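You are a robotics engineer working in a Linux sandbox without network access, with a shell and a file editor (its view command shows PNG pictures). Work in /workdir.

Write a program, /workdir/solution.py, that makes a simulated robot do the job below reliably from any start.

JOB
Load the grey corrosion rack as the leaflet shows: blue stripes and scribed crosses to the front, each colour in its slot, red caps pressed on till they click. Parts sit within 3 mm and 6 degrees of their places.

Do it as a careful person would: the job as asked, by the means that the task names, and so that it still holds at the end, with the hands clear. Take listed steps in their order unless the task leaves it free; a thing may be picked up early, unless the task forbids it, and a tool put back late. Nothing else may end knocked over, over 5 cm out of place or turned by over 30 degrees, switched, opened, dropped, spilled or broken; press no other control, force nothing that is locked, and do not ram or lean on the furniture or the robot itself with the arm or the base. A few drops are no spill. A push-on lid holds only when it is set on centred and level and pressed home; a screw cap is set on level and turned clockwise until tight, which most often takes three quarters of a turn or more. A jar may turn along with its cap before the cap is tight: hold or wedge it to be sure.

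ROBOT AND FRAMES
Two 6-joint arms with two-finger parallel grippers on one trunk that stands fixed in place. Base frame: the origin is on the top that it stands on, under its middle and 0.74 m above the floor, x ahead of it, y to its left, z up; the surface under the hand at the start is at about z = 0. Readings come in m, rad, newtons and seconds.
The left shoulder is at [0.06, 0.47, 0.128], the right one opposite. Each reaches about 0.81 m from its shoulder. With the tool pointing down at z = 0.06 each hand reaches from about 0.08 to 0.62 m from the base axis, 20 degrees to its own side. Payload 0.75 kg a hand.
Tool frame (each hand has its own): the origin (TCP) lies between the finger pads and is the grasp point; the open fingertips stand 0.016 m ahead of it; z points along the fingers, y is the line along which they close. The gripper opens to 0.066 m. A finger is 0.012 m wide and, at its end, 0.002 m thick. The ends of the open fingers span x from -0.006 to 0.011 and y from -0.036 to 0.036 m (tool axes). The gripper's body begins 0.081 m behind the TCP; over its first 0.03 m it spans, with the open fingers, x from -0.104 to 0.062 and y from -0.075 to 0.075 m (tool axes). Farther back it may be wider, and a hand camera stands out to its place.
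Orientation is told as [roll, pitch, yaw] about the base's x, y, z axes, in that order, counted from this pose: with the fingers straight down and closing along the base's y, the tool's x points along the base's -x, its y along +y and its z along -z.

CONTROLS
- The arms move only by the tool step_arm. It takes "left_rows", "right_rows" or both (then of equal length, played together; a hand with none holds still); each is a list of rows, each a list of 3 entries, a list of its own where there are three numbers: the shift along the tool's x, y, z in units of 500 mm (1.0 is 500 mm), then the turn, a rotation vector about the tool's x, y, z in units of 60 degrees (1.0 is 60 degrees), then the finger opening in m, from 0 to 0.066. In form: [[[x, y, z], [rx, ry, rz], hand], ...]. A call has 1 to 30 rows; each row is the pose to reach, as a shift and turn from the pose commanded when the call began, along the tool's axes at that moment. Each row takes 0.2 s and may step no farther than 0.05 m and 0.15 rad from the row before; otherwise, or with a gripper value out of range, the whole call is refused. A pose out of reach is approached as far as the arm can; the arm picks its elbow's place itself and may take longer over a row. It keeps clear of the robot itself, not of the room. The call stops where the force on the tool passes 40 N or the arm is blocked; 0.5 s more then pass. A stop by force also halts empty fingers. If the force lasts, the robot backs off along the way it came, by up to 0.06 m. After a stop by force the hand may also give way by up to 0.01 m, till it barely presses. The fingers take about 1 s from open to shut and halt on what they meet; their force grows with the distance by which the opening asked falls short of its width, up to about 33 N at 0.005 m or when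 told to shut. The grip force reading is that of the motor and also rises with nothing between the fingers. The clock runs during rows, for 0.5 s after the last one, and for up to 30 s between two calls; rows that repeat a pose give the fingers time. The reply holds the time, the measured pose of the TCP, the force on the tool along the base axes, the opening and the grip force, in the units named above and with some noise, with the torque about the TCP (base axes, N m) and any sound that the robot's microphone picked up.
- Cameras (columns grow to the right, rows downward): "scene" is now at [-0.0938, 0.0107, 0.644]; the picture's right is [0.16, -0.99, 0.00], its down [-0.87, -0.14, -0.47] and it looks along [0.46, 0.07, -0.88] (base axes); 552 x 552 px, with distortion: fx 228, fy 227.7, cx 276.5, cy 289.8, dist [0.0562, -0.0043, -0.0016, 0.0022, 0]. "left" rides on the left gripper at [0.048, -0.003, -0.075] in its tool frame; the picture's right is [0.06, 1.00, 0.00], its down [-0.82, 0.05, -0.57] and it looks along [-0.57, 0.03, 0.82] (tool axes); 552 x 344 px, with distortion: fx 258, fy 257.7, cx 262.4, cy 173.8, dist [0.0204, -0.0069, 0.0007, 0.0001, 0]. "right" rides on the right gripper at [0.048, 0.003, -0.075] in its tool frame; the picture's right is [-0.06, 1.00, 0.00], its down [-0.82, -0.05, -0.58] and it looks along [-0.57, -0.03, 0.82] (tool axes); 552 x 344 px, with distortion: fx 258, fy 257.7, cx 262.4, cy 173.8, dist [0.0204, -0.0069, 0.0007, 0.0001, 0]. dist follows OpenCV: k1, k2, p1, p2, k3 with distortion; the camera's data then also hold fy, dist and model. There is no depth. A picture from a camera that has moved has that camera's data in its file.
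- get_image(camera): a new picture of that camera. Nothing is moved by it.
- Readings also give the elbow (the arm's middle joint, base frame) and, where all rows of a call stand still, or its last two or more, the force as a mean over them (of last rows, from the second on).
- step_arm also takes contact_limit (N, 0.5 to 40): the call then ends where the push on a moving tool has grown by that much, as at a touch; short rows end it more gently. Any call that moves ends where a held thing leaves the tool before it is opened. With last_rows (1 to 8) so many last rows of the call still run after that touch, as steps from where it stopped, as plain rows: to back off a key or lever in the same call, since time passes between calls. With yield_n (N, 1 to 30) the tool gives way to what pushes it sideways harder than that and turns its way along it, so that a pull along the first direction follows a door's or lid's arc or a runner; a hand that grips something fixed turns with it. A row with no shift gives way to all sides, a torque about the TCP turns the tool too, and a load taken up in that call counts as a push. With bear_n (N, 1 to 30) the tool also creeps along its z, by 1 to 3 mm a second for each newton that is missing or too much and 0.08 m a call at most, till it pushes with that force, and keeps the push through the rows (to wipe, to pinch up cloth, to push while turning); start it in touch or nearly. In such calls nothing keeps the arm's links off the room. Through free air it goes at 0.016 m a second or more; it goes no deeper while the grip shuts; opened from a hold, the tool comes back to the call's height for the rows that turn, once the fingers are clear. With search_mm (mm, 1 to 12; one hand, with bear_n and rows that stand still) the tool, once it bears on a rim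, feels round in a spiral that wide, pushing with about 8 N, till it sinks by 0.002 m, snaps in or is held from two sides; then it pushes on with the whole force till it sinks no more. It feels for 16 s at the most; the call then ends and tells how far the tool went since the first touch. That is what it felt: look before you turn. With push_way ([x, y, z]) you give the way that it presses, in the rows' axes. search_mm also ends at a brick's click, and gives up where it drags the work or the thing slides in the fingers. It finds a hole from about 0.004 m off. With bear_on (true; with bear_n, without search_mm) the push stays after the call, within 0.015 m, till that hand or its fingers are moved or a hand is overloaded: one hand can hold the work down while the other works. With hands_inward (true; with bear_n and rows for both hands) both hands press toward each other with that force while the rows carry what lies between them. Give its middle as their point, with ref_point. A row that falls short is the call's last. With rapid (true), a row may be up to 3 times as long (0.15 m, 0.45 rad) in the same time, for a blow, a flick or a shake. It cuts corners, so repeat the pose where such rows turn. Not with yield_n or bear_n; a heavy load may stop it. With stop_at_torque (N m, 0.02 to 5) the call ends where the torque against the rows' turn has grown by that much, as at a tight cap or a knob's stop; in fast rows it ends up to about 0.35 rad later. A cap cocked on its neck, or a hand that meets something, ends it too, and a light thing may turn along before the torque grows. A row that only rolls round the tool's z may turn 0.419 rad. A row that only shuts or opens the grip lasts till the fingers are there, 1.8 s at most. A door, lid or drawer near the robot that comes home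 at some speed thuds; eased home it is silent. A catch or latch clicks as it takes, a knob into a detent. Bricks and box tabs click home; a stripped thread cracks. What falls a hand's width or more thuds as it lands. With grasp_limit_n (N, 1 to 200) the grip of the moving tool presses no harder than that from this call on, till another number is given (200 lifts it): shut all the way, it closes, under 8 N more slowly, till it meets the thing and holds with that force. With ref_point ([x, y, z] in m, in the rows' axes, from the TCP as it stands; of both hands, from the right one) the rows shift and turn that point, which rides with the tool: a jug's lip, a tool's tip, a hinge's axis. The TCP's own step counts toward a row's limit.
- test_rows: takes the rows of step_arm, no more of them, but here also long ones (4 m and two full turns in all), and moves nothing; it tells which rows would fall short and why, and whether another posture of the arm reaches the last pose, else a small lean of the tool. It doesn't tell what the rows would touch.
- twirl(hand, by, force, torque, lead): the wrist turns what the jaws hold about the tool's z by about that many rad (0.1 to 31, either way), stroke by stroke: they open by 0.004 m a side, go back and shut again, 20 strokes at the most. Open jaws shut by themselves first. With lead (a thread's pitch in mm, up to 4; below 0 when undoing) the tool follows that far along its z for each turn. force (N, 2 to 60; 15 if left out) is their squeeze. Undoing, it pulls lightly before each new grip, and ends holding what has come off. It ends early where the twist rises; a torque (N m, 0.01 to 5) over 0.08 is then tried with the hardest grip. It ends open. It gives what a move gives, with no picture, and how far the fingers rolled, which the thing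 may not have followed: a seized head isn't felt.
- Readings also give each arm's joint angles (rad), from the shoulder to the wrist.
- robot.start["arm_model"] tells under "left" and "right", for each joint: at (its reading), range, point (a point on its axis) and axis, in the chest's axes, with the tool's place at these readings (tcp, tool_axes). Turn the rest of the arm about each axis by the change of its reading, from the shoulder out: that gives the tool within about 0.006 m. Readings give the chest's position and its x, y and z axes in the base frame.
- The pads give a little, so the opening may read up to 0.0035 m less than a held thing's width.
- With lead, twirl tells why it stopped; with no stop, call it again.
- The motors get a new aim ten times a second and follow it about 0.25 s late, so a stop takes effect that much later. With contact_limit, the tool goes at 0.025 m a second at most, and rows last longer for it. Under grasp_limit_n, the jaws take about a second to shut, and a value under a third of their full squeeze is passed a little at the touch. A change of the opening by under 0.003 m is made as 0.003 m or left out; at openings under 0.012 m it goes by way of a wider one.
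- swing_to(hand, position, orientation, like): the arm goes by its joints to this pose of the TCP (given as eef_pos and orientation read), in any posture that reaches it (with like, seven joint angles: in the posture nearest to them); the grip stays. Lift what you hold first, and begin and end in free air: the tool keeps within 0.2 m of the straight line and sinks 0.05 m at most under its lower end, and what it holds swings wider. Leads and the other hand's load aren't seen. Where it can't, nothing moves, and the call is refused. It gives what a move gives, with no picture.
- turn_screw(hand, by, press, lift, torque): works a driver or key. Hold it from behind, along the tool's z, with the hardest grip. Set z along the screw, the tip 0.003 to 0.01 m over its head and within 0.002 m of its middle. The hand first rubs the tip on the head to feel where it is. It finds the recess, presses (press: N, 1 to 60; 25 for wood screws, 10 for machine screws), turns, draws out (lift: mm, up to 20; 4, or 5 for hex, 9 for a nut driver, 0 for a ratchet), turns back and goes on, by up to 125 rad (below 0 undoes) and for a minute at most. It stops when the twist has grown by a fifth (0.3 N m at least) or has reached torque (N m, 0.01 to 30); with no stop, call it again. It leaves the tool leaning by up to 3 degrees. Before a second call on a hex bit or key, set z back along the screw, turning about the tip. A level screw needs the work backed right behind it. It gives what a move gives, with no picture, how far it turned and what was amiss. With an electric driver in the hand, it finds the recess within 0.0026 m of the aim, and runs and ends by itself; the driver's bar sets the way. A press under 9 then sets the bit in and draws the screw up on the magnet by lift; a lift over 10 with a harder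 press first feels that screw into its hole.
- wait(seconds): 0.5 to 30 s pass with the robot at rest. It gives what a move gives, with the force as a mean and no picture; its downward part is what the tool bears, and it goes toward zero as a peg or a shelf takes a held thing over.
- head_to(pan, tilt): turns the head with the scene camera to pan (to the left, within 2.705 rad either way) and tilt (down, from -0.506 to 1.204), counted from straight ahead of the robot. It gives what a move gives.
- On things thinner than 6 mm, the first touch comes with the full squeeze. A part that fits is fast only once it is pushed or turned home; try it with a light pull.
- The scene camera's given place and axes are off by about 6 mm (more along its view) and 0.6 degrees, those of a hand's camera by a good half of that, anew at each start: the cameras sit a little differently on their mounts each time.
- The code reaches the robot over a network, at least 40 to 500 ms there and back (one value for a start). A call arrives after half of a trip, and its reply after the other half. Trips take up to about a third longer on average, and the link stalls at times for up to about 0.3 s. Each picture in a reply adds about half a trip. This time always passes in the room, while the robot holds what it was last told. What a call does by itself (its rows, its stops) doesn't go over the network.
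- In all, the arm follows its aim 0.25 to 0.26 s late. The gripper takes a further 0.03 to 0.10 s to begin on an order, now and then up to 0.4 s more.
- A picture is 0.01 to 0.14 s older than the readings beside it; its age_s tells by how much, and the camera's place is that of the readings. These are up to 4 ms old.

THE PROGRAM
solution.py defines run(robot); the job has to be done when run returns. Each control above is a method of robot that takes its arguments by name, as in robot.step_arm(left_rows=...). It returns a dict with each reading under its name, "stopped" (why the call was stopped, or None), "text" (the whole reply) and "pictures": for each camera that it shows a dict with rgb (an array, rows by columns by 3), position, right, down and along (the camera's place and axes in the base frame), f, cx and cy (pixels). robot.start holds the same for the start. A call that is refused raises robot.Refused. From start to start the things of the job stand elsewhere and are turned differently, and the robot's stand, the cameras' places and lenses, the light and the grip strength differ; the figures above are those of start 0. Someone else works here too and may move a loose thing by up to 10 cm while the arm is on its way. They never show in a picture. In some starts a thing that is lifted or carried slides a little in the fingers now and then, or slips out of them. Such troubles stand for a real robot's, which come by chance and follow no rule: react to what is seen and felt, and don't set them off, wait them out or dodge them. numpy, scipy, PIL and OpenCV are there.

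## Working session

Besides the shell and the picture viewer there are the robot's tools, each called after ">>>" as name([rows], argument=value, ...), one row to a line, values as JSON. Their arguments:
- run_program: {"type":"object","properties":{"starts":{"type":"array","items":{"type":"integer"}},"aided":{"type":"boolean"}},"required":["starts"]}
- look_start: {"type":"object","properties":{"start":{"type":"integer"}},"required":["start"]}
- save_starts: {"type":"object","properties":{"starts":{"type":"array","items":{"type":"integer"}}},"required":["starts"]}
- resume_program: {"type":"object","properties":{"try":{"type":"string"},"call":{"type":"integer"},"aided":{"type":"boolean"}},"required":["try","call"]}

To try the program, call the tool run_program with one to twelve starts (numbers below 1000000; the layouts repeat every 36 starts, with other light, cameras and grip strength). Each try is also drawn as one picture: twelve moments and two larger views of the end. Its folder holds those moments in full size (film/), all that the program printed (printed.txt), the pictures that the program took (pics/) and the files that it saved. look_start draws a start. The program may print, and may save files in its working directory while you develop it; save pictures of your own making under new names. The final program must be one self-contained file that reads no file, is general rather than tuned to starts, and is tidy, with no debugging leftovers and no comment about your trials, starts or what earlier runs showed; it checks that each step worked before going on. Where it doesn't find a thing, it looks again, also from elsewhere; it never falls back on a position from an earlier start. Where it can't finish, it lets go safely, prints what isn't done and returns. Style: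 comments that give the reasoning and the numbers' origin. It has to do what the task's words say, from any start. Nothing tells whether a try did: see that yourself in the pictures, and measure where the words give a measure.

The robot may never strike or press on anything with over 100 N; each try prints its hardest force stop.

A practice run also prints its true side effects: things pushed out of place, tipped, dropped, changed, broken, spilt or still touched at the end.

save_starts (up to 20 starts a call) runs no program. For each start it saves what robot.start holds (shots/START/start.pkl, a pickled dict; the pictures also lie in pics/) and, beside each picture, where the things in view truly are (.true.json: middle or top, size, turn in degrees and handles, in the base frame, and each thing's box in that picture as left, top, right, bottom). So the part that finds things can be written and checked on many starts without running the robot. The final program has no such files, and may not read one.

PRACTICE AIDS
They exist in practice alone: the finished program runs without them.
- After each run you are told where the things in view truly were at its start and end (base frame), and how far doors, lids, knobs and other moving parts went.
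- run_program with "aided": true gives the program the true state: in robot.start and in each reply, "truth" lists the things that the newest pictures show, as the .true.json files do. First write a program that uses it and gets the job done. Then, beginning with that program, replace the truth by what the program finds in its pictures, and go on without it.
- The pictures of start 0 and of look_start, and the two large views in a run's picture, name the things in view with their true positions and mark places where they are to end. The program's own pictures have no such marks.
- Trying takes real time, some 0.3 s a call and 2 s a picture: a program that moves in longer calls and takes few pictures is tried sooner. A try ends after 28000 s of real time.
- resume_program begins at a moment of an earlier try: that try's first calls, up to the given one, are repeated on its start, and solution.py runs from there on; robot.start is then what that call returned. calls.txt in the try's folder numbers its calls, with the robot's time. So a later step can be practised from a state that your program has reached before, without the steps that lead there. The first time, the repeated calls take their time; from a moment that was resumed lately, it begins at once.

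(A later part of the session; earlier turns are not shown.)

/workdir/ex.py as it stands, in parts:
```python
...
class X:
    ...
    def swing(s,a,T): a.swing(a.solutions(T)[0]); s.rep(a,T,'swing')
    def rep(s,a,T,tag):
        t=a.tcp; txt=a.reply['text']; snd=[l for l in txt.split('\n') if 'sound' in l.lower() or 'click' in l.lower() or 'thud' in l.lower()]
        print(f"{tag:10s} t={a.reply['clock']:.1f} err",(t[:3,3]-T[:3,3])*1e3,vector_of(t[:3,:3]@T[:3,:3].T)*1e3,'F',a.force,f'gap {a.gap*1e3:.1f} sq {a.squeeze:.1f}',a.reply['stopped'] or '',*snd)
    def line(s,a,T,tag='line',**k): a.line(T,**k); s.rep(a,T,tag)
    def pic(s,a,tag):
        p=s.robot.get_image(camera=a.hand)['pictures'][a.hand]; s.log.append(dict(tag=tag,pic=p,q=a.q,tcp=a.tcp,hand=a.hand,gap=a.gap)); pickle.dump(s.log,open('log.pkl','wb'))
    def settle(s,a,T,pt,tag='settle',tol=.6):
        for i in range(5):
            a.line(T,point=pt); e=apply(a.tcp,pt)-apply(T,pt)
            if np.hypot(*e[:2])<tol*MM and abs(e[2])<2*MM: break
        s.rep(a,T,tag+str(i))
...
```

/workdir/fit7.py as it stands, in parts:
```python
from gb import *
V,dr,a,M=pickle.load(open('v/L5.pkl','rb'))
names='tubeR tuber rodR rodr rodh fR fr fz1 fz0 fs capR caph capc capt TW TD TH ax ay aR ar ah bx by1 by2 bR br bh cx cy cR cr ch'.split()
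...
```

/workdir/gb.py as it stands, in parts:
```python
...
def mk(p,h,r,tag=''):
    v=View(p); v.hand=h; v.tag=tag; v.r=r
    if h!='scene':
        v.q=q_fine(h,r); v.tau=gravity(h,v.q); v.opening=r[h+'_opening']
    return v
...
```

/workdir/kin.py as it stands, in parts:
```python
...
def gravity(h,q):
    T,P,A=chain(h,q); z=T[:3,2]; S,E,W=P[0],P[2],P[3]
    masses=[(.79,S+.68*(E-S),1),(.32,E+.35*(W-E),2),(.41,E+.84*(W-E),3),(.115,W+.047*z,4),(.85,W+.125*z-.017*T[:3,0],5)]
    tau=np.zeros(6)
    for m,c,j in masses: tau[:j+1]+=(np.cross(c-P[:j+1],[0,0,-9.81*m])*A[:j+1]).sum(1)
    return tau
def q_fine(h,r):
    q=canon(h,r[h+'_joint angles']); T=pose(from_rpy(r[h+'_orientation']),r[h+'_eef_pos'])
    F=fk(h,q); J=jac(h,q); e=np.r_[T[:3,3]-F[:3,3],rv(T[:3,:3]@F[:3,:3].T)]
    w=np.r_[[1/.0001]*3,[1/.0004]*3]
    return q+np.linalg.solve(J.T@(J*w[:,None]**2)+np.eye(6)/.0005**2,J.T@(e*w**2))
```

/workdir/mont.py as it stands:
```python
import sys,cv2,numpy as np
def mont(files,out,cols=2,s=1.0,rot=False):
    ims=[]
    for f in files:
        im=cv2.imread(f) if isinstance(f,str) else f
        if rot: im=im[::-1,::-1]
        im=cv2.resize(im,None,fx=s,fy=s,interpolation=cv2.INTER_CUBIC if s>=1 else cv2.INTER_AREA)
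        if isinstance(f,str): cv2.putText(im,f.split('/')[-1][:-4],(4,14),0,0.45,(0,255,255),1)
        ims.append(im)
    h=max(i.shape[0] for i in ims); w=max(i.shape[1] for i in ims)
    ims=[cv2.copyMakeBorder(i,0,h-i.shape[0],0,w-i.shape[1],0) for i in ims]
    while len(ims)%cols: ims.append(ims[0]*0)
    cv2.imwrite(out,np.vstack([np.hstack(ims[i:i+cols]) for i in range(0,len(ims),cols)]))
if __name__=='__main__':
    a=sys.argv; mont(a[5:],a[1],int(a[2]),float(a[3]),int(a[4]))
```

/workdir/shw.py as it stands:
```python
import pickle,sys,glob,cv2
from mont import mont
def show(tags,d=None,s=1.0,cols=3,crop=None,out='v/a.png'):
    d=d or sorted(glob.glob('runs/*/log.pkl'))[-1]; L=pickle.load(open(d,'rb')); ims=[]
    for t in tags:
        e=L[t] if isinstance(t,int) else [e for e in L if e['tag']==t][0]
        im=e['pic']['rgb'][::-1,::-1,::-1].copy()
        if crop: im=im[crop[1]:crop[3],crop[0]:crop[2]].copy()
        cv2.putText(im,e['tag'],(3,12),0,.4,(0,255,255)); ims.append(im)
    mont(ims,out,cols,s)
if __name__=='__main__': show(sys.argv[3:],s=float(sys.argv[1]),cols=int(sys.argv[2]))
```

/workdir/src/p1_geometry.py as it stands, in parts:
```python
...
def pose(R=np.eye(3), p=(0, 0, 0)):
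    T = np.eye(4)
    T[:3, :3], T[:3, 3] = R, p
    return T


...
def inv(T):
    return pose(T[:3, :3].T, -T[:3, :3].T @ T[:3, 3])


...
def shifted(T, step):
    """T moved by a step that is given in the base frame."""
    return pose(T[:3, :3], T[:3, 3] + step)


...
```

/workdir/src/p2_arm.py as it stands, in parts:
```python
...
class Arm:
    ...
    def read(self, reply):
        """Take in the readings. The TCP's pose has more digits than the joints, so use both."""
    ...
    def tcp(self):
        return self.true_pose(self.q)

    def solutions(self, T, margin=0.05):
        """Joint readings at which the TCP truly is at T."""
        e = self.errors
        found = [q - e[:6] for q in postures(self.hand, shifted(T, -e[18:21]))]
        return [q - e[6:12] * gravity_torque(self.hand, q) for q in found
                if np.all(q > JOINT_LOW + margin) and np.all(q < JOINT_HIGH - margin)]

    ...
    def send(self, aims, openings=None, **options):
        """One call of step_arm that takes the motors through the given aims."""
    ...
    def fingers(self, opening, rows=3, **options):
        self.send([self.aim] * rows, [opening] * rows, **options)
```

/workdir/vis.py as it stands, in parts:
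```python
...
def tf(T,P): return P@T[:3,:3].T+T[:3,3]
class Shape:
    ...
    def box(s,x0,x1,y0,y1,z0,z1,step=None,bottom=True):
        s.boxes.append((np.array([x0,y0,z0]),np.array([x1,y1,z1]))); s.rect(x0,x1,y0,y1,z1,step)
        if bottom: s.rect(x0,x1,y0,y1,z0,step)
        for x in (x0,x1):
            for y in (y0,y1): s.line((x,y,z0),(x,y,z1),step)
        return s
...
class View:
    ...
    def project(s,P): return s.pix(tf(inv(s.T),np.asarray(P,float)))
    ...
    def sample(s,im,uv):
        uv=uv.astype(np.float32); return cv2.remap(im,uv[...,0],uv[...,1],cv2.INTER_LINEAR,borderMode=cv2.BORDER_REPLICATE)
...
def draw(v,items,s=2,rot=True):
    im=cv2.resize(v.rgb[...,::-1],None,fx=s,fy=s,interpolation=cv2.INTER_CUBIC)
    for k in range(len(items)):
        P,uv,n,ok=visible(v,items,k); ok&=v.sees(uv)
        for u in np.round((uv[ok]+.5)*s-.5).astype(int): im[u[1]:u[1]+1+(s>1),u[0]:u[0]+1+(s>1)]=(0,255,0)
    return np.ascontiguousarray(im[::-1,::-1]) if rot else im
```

View /workdir/v/a.png

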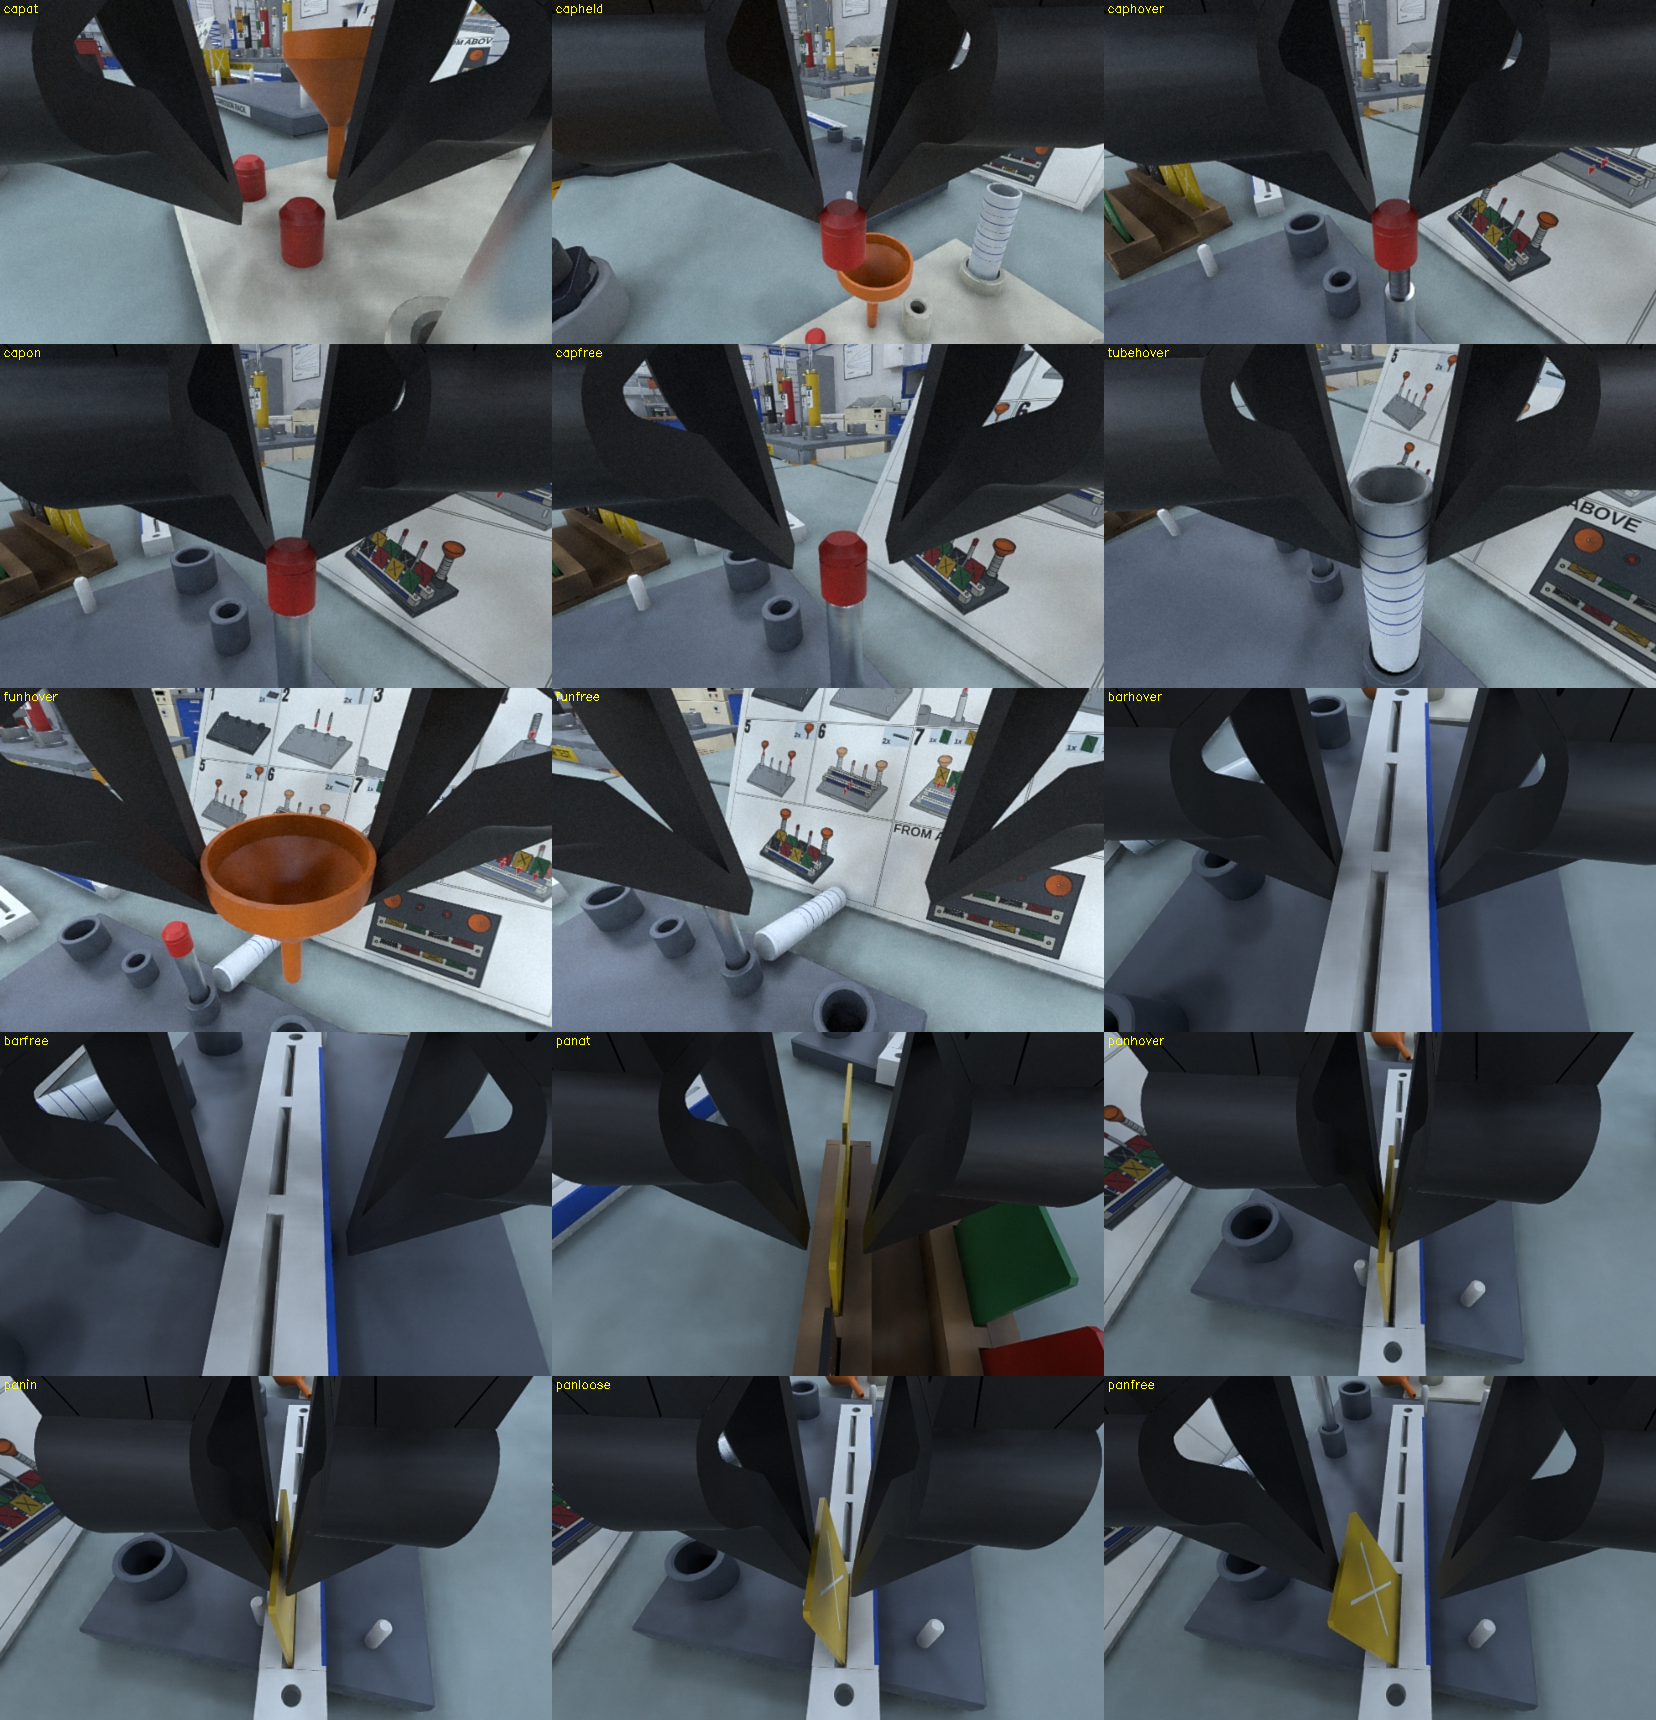

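```bash
cd /workdir && ls runs/013_start0/film; python3 -c "
from shw import *
import glob
show(['caphover','capon','capfree'],s=4,crop=(240,170,350,320),out='v/b.png')
f=sorted(glob.glob('runs/013_start0/film/*'))
im=cv2.imread(f[0]); print(im.shape)
mont([f[8],f[9],f[10],'v/b.png'],'v/a.png',2,.6)
"; grep -n get_image runs/013_start0/calls.txt | head -9
```

```text
00_0s.png
01_26s.png
02_45s.png
03_71s.png
04_94s.png
05_119s.png
06_151s.png
07_180s.png
08_228s.png
09_298s.png
10_350s.png
11_411s.png
(400, 640, 3)
6:6 13.3 s get_image
10:10 22.4 s get_image
15:15 32.6 s get_image
27:27 61.9 s get_image
31:31 71.4 s get_image
35:35 79.6 s get_image
44:44 102.1 s get_image
47:47 106.6 s get_image
53:53 122.2 s get_image
```

View /workdir/v/a.png

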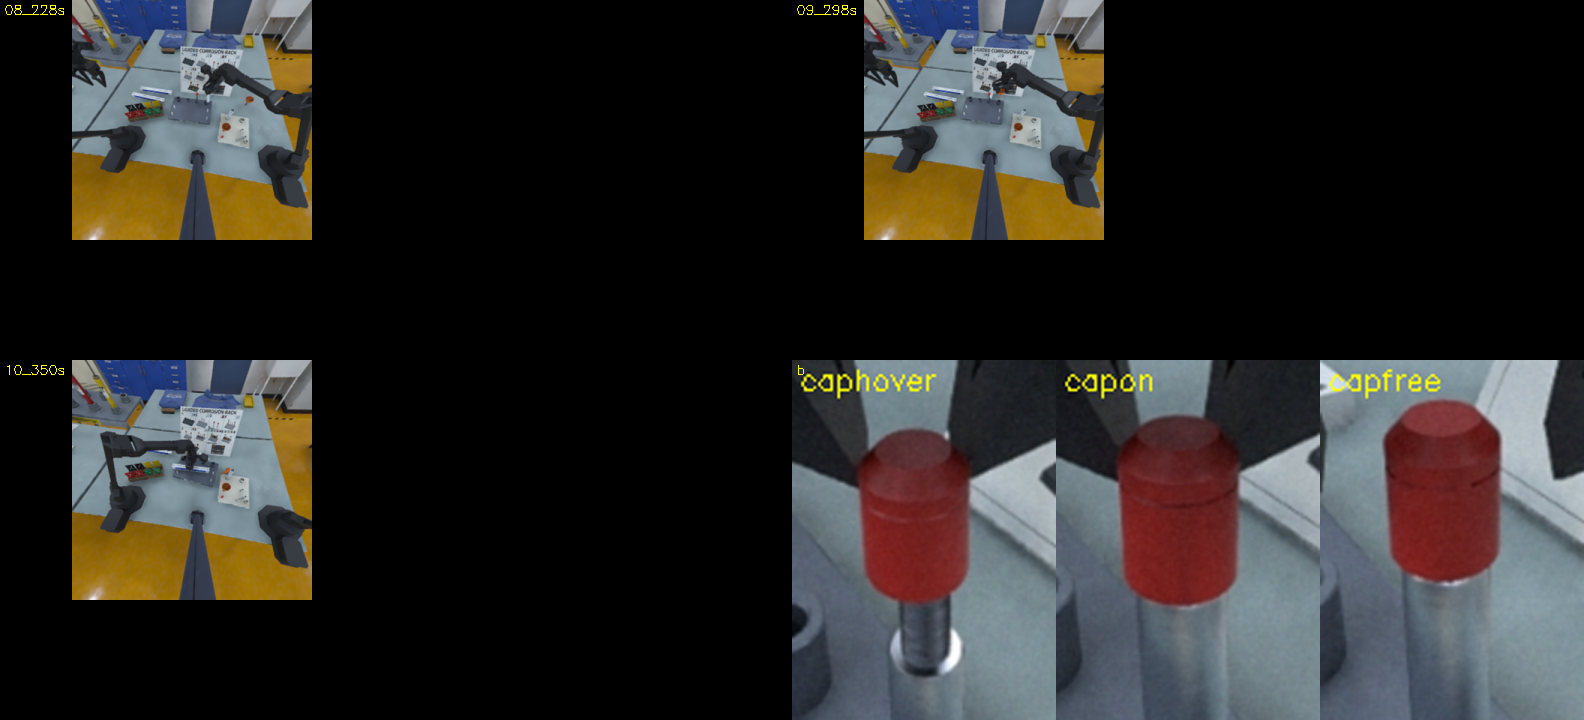

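```bash
cd /workdir && python3 - <<'EOF'
s=open('ex.py').read()
s=s.replace("snd=[l for l in txt.split('\\n') if 'sound' in l.lower() or 'click' in l.lower() or 'thud' in l.lower()]","snd=[l for l in txt.split('\\n') if not l.startswith(('left_','right_','clock','chest','head pan','right joints allow','left joints allow'))]")
open('ex.py','w').write(s)
EOF
cat > solution.py <<'EOF'
import sys; sys.path[:0]=['/workdir']
from ex import *
def run(robot):
    x=X(robot); R=x.R; R.opening=.035
    T=R.tcp; R.swing(R.solutions(shifted(T,UP*.05))[0]); R.fingers(0,rows=5,grasp_limit_n=200); x.pic(R,'shut')
    top=np.array([.4242,.0593,.0225+.081+.02]); pt=np.array([0.0025,0,.016])
    D=pose(T[:3,:3],top-T[:3,:3]@pt)
    x.settle(R,shifted(D,UP*.008),pt); x.pic(R,'above')
    for d in (3,0,-3,-6,-9): x.line(R,shifted(D,UP*d*MM),f'z{d}',step=.003,point=pt)
    x.pic(R,'touch'); R.line(shifted(D,UP*.003))
    for n in (5,10,15,20,25,30):
        R.send([R.aim]*10,bear_n=n,push_way=list(R.tcp[:3,:3].T@-UP)); x.rep(R,D,f'bear{n}'); print([k for k in R.reply if not k.startswith(('left','right'))])
        if n in (15,30): x.pic(R,f'bear{n}')
    R.swing(R.solutions(shifted(T,UP*.04))[0]); R.fingers(.035); R.line(T); x.pic(R,'after')
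EOF
```

```text
(no output)
```

>>> resume_program(try="013_start0", call=46)

```text
start 0: the program ran to its end; ended at 157 s after 25 calls; force stops 1, the hardest at 46 N; side effects: none; picture: runs/014_start0/film.png
truly, at the start (base frame, m): slotted bar middle [0.429, 0.463, 0.011], turned -95.0 degrees; slotted bar middle [0.513, 0.424, 0.011], turned -92.0 degrees; scribed panel middle [0.277, 0.519, 0.051], turned -68.0 degrees; scribed panel middle [0.218, 0.496, 0.051], turned -68.0 degrees; scribed panel middle [0.322, 0.408, 0.051], turned -68.0 degrees; scribed panel middle [0.262, 0.384, 0.051], turned -68.0 degrees; scribed panel middle [0.344, 0.352, 0.051], turned -68.0 degrees; scribed panel middle [0.284, 0.328, 0.051], turned -68.0 degrees; scribed panel middle [0.299, 0.464, 0.051], turned -68.0 degrees; scribed panel middle [0.24, 0.44, 0.051], turned -68.0 degrees; rod sample middle [0.163, -0.244, 0.057], turned -95.0 degrees; measuring tube middle [0.328, -0.185, 0.06], turned -95.0 degrees; fog funnel middle [0.218, -0.155, 0.046], turned 176.0 degrees; rod sample middle [0.159, -0.294, 0.057], turned -95.0 degrees; measuring tube middle [0.32, -0.28, 0.06], turned -95.0 degrees; fog funnel middle [0.475, -0.324, 0.036], turned -47.0 degrees
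truly, at the end (base frame, m): slotted bar middle [0.429, 0.463, 0.011], turned -95.0 degrees; slotted bar middle [0.513, 0.424, 0.011], turned -92.0 degrees; scribed panel middle [0.277, 0.519, 0.051], turned -68.0 degrees; scribed panel middle [0.218, 0.496, 0.051], turned -68.0 degrees; scribed panel middle [0.322, 0.408, 0.051], turned -68.0 degrees; scribed panel middle [0.262, 0.384, 0.051], turned -68.0 degrees; scribed panel middle [0.344, 0.352, 0.051], turned -68.0 degrees; scribed panel middle [0.284, 0.328, 0.051], turned -68.0 degrees; scribed panel middle [0.299, 0.464, 0.051], turned -68.0 degrees; scribed panel middle [0.24, 0.44, 0.051], turned -68.0 degrees; rod sample middle [0.159, -0.251, 0.057], turned -98.0 degrees; measuring tube middle [0.326, -0.185, 0.06], turned -94.0 degrees; fog funnel middle [0.216, -0.156, 0.046], turned 176.0 degrees; rod sample middle [0.432, 0.061, 0.07], turned -97.0 degrees; measuring tube middle [0.319, -0.281, 0.06], turned -94.0 degrees; fog funnel middle [0.475, -0.324, 0.036], turned -47.0 degrees
settle1    t=115.1 err [-0.53  0.02  0.12] [0.6  0.43 2.26] F [4.8 8.4 1.8] gap 0.0 sq 25.6  stops so far: 1, the hardest at 46 N
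z3         t=118.2 err [-0.71 -0.3   0.6 ] [1.43 1.7  1.45] F [-1.7 -0.5 -1. ] gap 0.0 sq 25.5  stops so far: 1, the hardest at 46 N
z0         t=120.2 err [0.31 0.74 4.13] [ 7.43 -4.53  0.91] F [3.2 5.  2.7] gap 0.0 sq 25.7  stops so far: 1, the hardest at 46 N
z-3        t=122.6 err [1.16 1.85 6.95] [15.13 -9.6   0.23] F [1.4 1.5 3.5] gap 0.0 sq 26.0  stops so far: 1, the hardest at 46 N
z-6        t=125.4 err [0.8  1.02 9.91] [14.04 -9.77 -0.09] F [2.9 5.2 3.6] gap 0.0 sq 25.8  stops so far: 1, the hardest at 46 N
z-9        t=128.4 err [ 1.67  2.24 12.54] [ 22.01 -14.93  -0.77] F [1.8 3.8 6.3] gap 0.0 sq 26.1  stops so far: 1, the hardest at 46 N
bear5      t=133.9 err [2.6  3.41 4.18] [ 25.86 -17.43  -0.99] F [2.5 3.  7.8] gap 0.0 sq 26.0  stops so far: 1, the hardest at 46 N
['stopped', 'text', 'clock', 'chest position', 'chest axes', 'head pan, tilt', 'stops so far', 'pictures']
bear10     t=136.8 err [3.18 4.22 4.16] [ 37.82 -25.55  -0.94] F [ 1.8  3.2 11.6] gap 0.0 sq 25.8  stops so far: 1, the hardest at 46 N
['stopped', 'text', 'clock', 'chest position', 'chest axes', 'head pan, tilt', 'stops so far', 'pictures']
bear15     t=139.9 err [3.63 4.91 3.98] [ 53.63 -36.32  -1.72] F [ 0.1  2.6 18.8] gap 0.0 sq 25.5  stops so far: 1, the hardest at 46 N
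['stopped', 'text', 'clock', 'chest position', 'chest axes', 'head pan, tilt', 'stops so far', 'pictures']
bear20     t=143.6 err [4.33 5.69 3.05] [ 64.26 -43.55  -2.28] F [-0.9 -1.  23.9] gap 0.0 sq 25.8  heard: snap stops so far: 1, the hardest at 46 N
['stopped', 'text', 'clock', 'chest position', 'chest axes', 'head pan, tilt', 'heard', 'stops so far', 'pictures']
bear25     t=146.6 err [4.57 5.84 3.11] [ 74.73 -49.88  -3.41] F [-2.2 -2.6 28.4] gap 0.0 sq 25.7  stops so far: 1, the hardest at 46 N
['stopped', 'text', 'clock', 'chest position', 'chest axes', 'head pan, tilt', 'stops so far', 'pictures']
bear30     t=149.6 err [4.84 6.34 2.95] [ 83.04 -55.19  -3.12] F [-6.5 -8.6 32.9] gap 0.0 sq 25.4  stops so far: 1, the hardest at 46 N
['stopped', 'text', 'clock', 'chest position', 'chest axes', 'head pan, tilt', 'stops so far', 'pictures']
```

```bash
cd /workdir
cat > grip.py <<'EOF'
from gb import *
V,d,a,M=pickle.load(open('v/L5.pkl','rb'))
G=[v for v in V if v.tag=='gripper']; print(len(G))
ims=[]
for v in G:
    o='left' if v.hand=='right' else 'right'; q=q_fine(o,v.r); e=a[:18] if o=='left' else a[18:]
    T=fk(o,q+e[:6]+e[6:12]*gravity(o,q)); eye=tf(inv(T),v.T[:3,3]); print(v.hand,eye*1e3,v.r[o+'_opening'])
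    ax=0 if abs(eye[0])>abs(eye[1]) else 1
    u,w=np.meshgrid(np.arange(-.13,.13,.0005),np.arange(-.24,.03,.0005))
    P=np.zeros(u.shape+(3,)); P[...,1-ax]=u; P[...,2]=w
    uv=v.project(tf(T,P.reshape(-1,3))).reshape(u.shape+(2,)); im=v.sample(v.rgb,uv)[...,::-1]
    im=(255*(im/255.)**.55).astype(np.uint8).copy()
    for k in range(20,520,40): cv2.line(im,(k,0),(k,540),(0,255,255) if k==260 else (0,120,120))
    for k in range(0,540,40): cv2.line(im,(0,k),(520,k),(0,255,255) if k==480 else (0,120,120))
    cv2.putText(im,f'axis {"xy"[1-ax]} eye {(eye*1e3).round()}',(4,14),0,.5,(0,0,255)); ims.append(im)
mont(ims[:6],'v/a.png',3)
EOF
python3 grip.py
```

```text
5
left [  11.66  353.32 -118.98] 0.066
left [-354.06   13.69 -118.47] 0.066
left [-354.57   11.62 -116.87] 0.0
left [-248.36  253.64 -115.42] 0.0
left [  10.49  355.22 -115.08] 0.0
```

View /workdir/v/a.png

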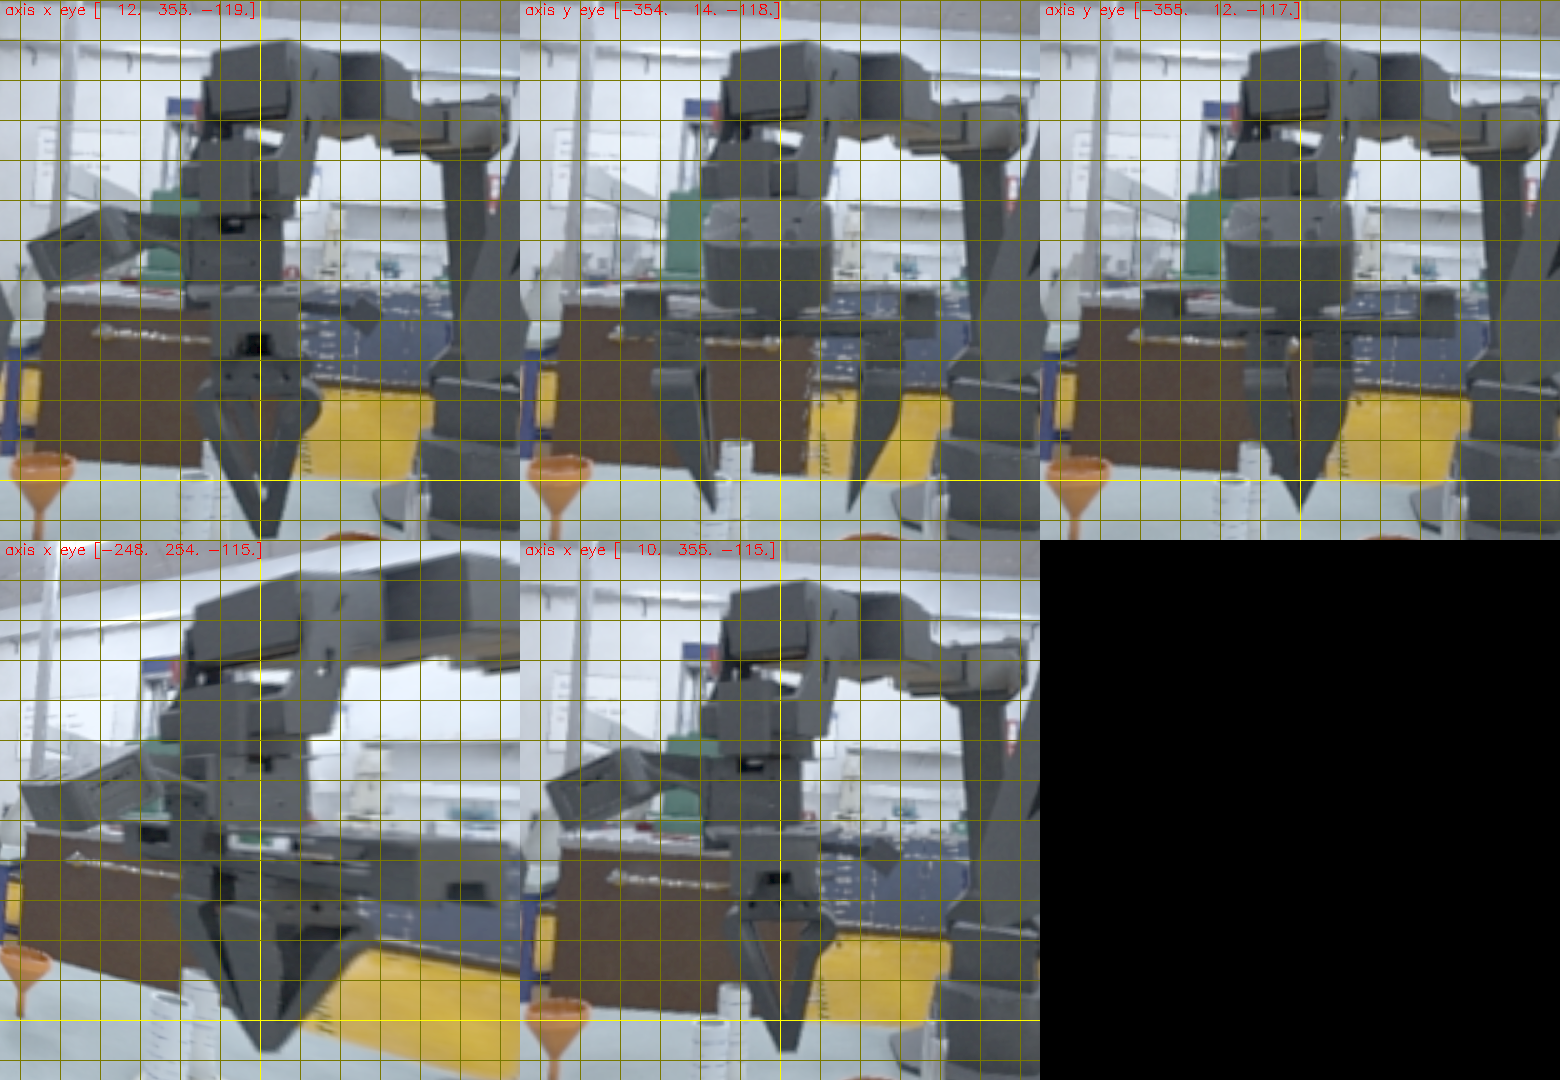

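```bash
cd /workdir
cat > q1.py <<'EOF'
import pickle,json,glob,numpy as np
Z=[]
for s in range(36):
    st=pickle.load(open(f'shots/{s}/start.pkl','rb')); Z.append(st['left_eef_pos']+st['right_eef_pos'])
    f=glob.glob(f'shots/{s}/pics/*scene.true.json')[0]; t=json.load(open(f)); t=t if isinstance(t,list) else t.get('things',t)
    o=[]
    for e in t:
        c=e['centre']
        if 'bar' in e['name']:
            d=np.hypot(c[0]-.06,c[1]-.47)
            if d>.56 or d<.25: o.append(f"bar {c[0]:.2f},{c[1]:.2f} yaw{e['yaw']+90:.0f} d{d:.2f}")
        if 'funnel' in e['name']:
            d=np.hypot(c[0]-.06,c[1]+.47)
            if d>.58 or d<.25: o.append(f"fun {c[0]:.2f},{c[1]:.2f} d{d:.2f}")
    if o: print(s,'; '.join(o))
print(np.min(Z,0),np.max(Z,0))
EOF
python3 q1.py; python3 - <<'EOF'
import sys; sys.path.insert(0,'/workdir')
from gb import *
V,d,a,M=pickle.load(open('/workdir/v/L5.pkl','rb'))
T=pose(Rz(22*np.pi/180),(.281-.0063,.4239,0)); out=[]
for i,v in enumerate(V):
    uv=v.project(tf(T,np.array([[0,0,.03]]))); z=tf(inv(v.T),T[:3,3])[2]
    if z>0 and z<.4 and 60<uv[0,0]<490 and 40<uv[0,1]<300: out.append(i)
print(out)
s=Shape(.002).box(-.045,.045,-.125,.125,0,.03)
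mont([draw(V[i],[(s,T)],2)[100:688,200:1000] for i in out[:4]],'/workdir/v/a.png',2)
EOF
```

```text
2 fun 0.28,-0.54 d0.23
3 fun 0.20,-0.38 d0.17; fun 0.26,-0.58 d0.23
4 fun 0.20,-0.36 d0.18
7 bar 0.69,0.15 yaw206 d0.70; fun 0.12,-0.27 d0.21
8 fun 0.16,-0.32 d0.18
9 bar 0.18,0.26 yaw160 d0.25
10 fun 0.12,-0.28 d0.20
11 fun 0.63,-0.30 d0.60
15 fun 0.30,-0.40 d0.25; fun 0.14,-0.25 d0.23
17 fun 0.23,-0.60 d0.22
19 fun 0.22,-0.50 d0.16
20 fun 0.16,-0.32 d0.18
21 bar 0.64,0.26 yaw34 d0.61; fun 0.14,-0.33 d0.16
23 fun 0.04,-0.24 d0.23
24 fun 0.11,-0.31 d0.17
25 bar 0.59,0.25 yaw158 d0.58; fun 0.15,-0.30 d0.20
28 fun 0.25,-0.50 d0.20
29 bar 0.60,0.17 yaw234 d0.62; fun 0.05,-0.27 d0.20
31 fun 0.10,-0.25 d0.22
32 fun 0.09,-0.27 d0.21
33 bar 0.65,0.35 yaw-34 d0.61; fun 0.22,-0.40 d0.17
34 fun 0.30,-0.52 d0.24
35 bar 0.66,0.21 yaw155 d0.65
[ 0.2707  0.0651  0.2168  0.2774 -0.6717  0.203 ] [0.4033 0.4034 0.3461 0.3953 0.0064 0.2735]
[5, 7, 66, 67]
```

View /workdir/v/a.png

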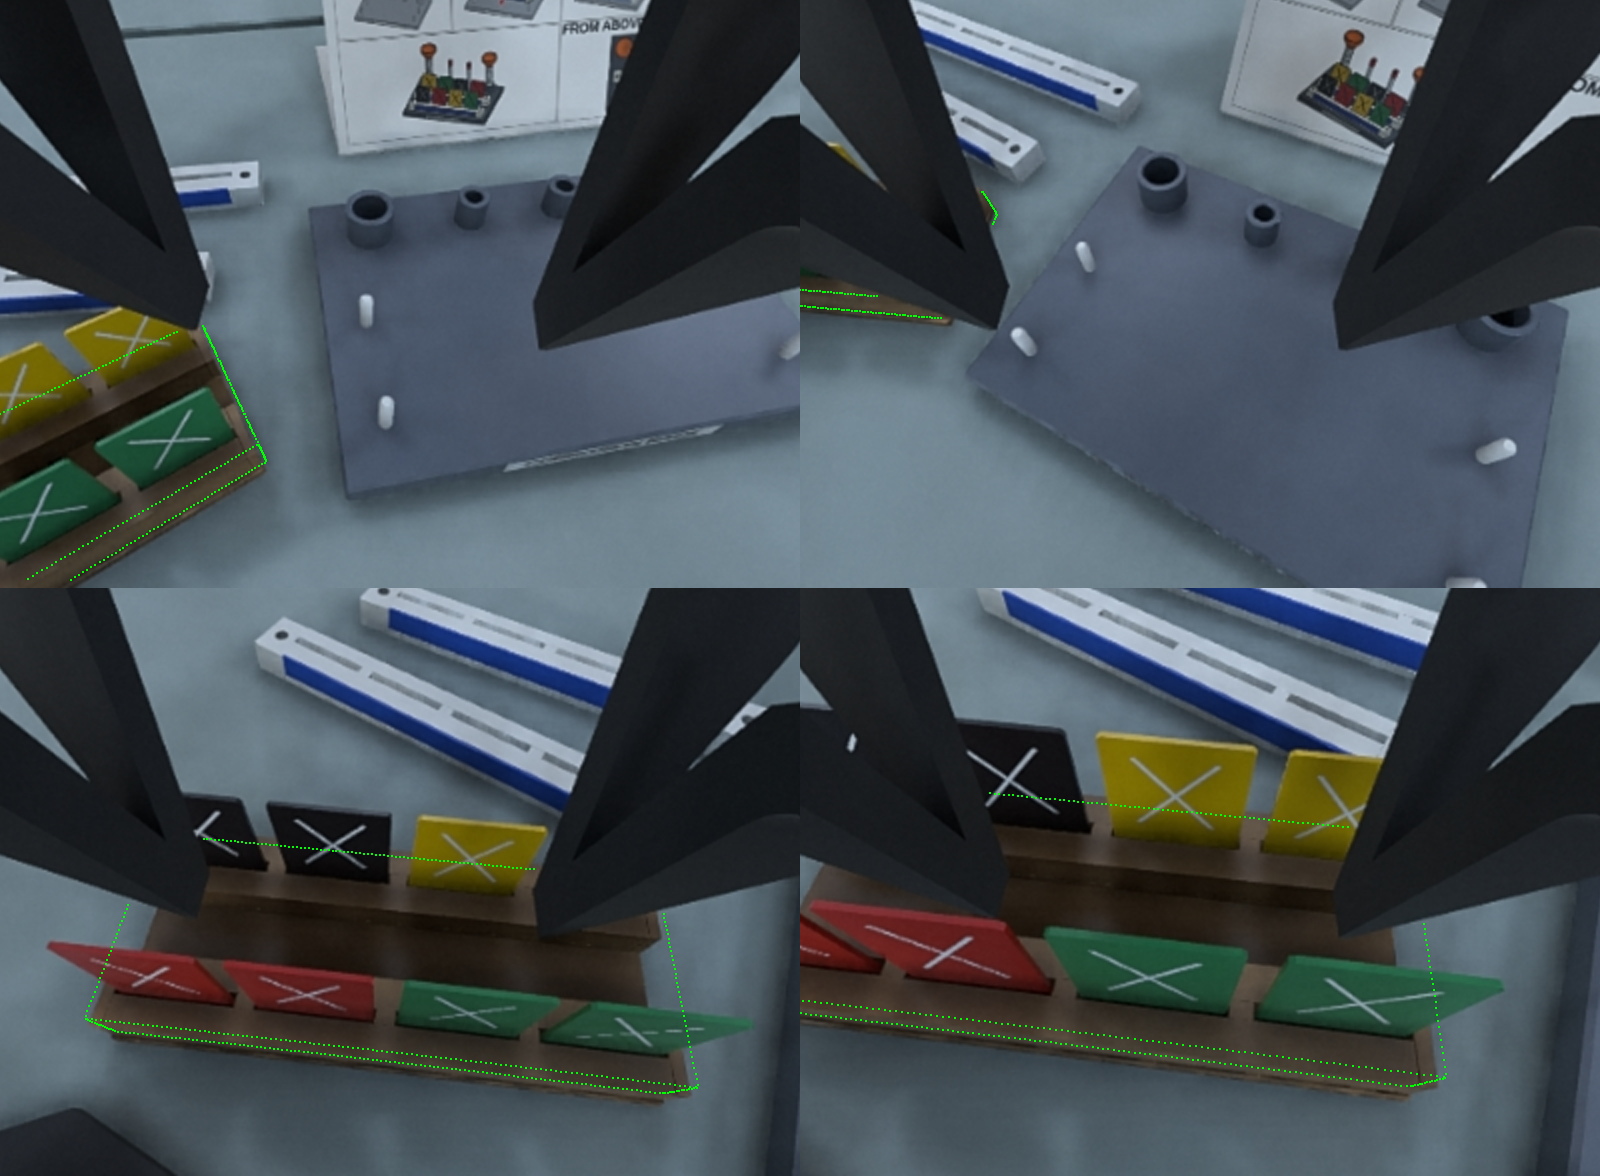

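```bash
cd /workdir && cat > col.py <<'EOF'
from gb import *
import glob
def plot(P,im,ox):
    rgb=P[0]; n=P[1]; u=np.log(n[:,0]/n[:,1]); v=np.log(n[:,1]/n[:,2]); b=np.log(n.mean(1))
    col=np.clip(rgb[:,::-1]*1.2,0,255)
    def put(x,y,X,Y): 
        ok=(x>=0)&(x<400)&(y>=0)&(y<300); im[Y+y[ok].astype(int),X+x[ok].astype(int)]=col[ok]
    put(130+u*120,240-v*120,0,ox); put(150+u*600,150-v*600,400,ox); put(150+v*600,80-b*120,800,ox); put(150+u*600,80-b*120,1200,ox)
im=np.full((600,1600,3),0,np.uint8); im[:]=(60,20,60)
for oy in (0,300):
    for k in np.arange(-1,2.1,.5): cv2.line(im,(int(130+k*120),oy),(int(130+k*120),oy+299),(120,60,120)); cv2.line(im,(0,oy+int(240-k*120)),(399,oy+int(240-k*120)),(120,60,120)) if 0<240-k*120<300 else 0
    for X in (400,800,1200):
        for k in np.arange(-.2,.41,.1): cv2.line(im,(X+int(150+k*600),oy),(X+int(150+k*600),oy+299),(255,60,255) if abs(k)<.01 else (120,60,120))
        for k in (np.arange(30,300,60) if X==400 else np.arange(20,300,60)): cv2.line(im,(X,oy+int(k)),(X+399,oy+int(k)),(255,60,255) if k in (150,80) else (120,60,120))
A,B=[],[]
for f in glob.glob('runs/008*/scene.pkl'):
    v=View(pickle.load(open(f,'rb'))['pictures']['scene']); X,Y=np.meshgrid(np.arange(.17,.5,.003),np.arange(-.42,.5,.003))
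    c=v.sample(v.im,v.project(np.stack([X,Y,0*X],-1).reshape(-1,3)).reshape(X.shape+(2,))).reshape(-1,3)+4; t=np.median(c,0); print(t,end=' '); A.append(c); B.append(c/t)
plot((np.vstack(A),np.vstack(B)),im,0); A,B=[],[]
V=pickle.load(open('v/L5.pkl','rb'))[0]
for v in V[-24:]+V[:10]:
    c=v.im[v.free][::5]+4; m=(c[:,1]>1.08*c[:,0])&(c[:,2]<1.12*c[:,1])&(c[:,2]>.95*c[:,1])&(c[:,1]>90); t=np.median(c[m],0); A.append(c); B.append(c/t); print(t.round(),end=' ') if len(A)%4==0 else 0
plot((np.vstack(A),np.vstack(B)),im,300)
cv2.imwrite('v/a.png',im)
EOF
python3 col.py
```

```text
[128.9  135.96 138.28] [141.09 160.24 173.1 ] [145.06 156.96 157.9 ] [137.52 149.42 163.82] [129.56 143.97 154.26] [125.51 138.08 149.22] [145.44 159.18 169.91] [118.07 135.63 142.79] [127.93 145.15 159.21] [117.02 128.98 126.99] [130.72 139.14 144.35] [140.12 154.73 158.2 ] [156. 178. 187.] [122. 142. 149.] [140. 162. 171.] [142. 163. 171.] [113. 134. 145.] [105. 123. 135.] [113. 133. 144.] [117. 138. 149.] 
```

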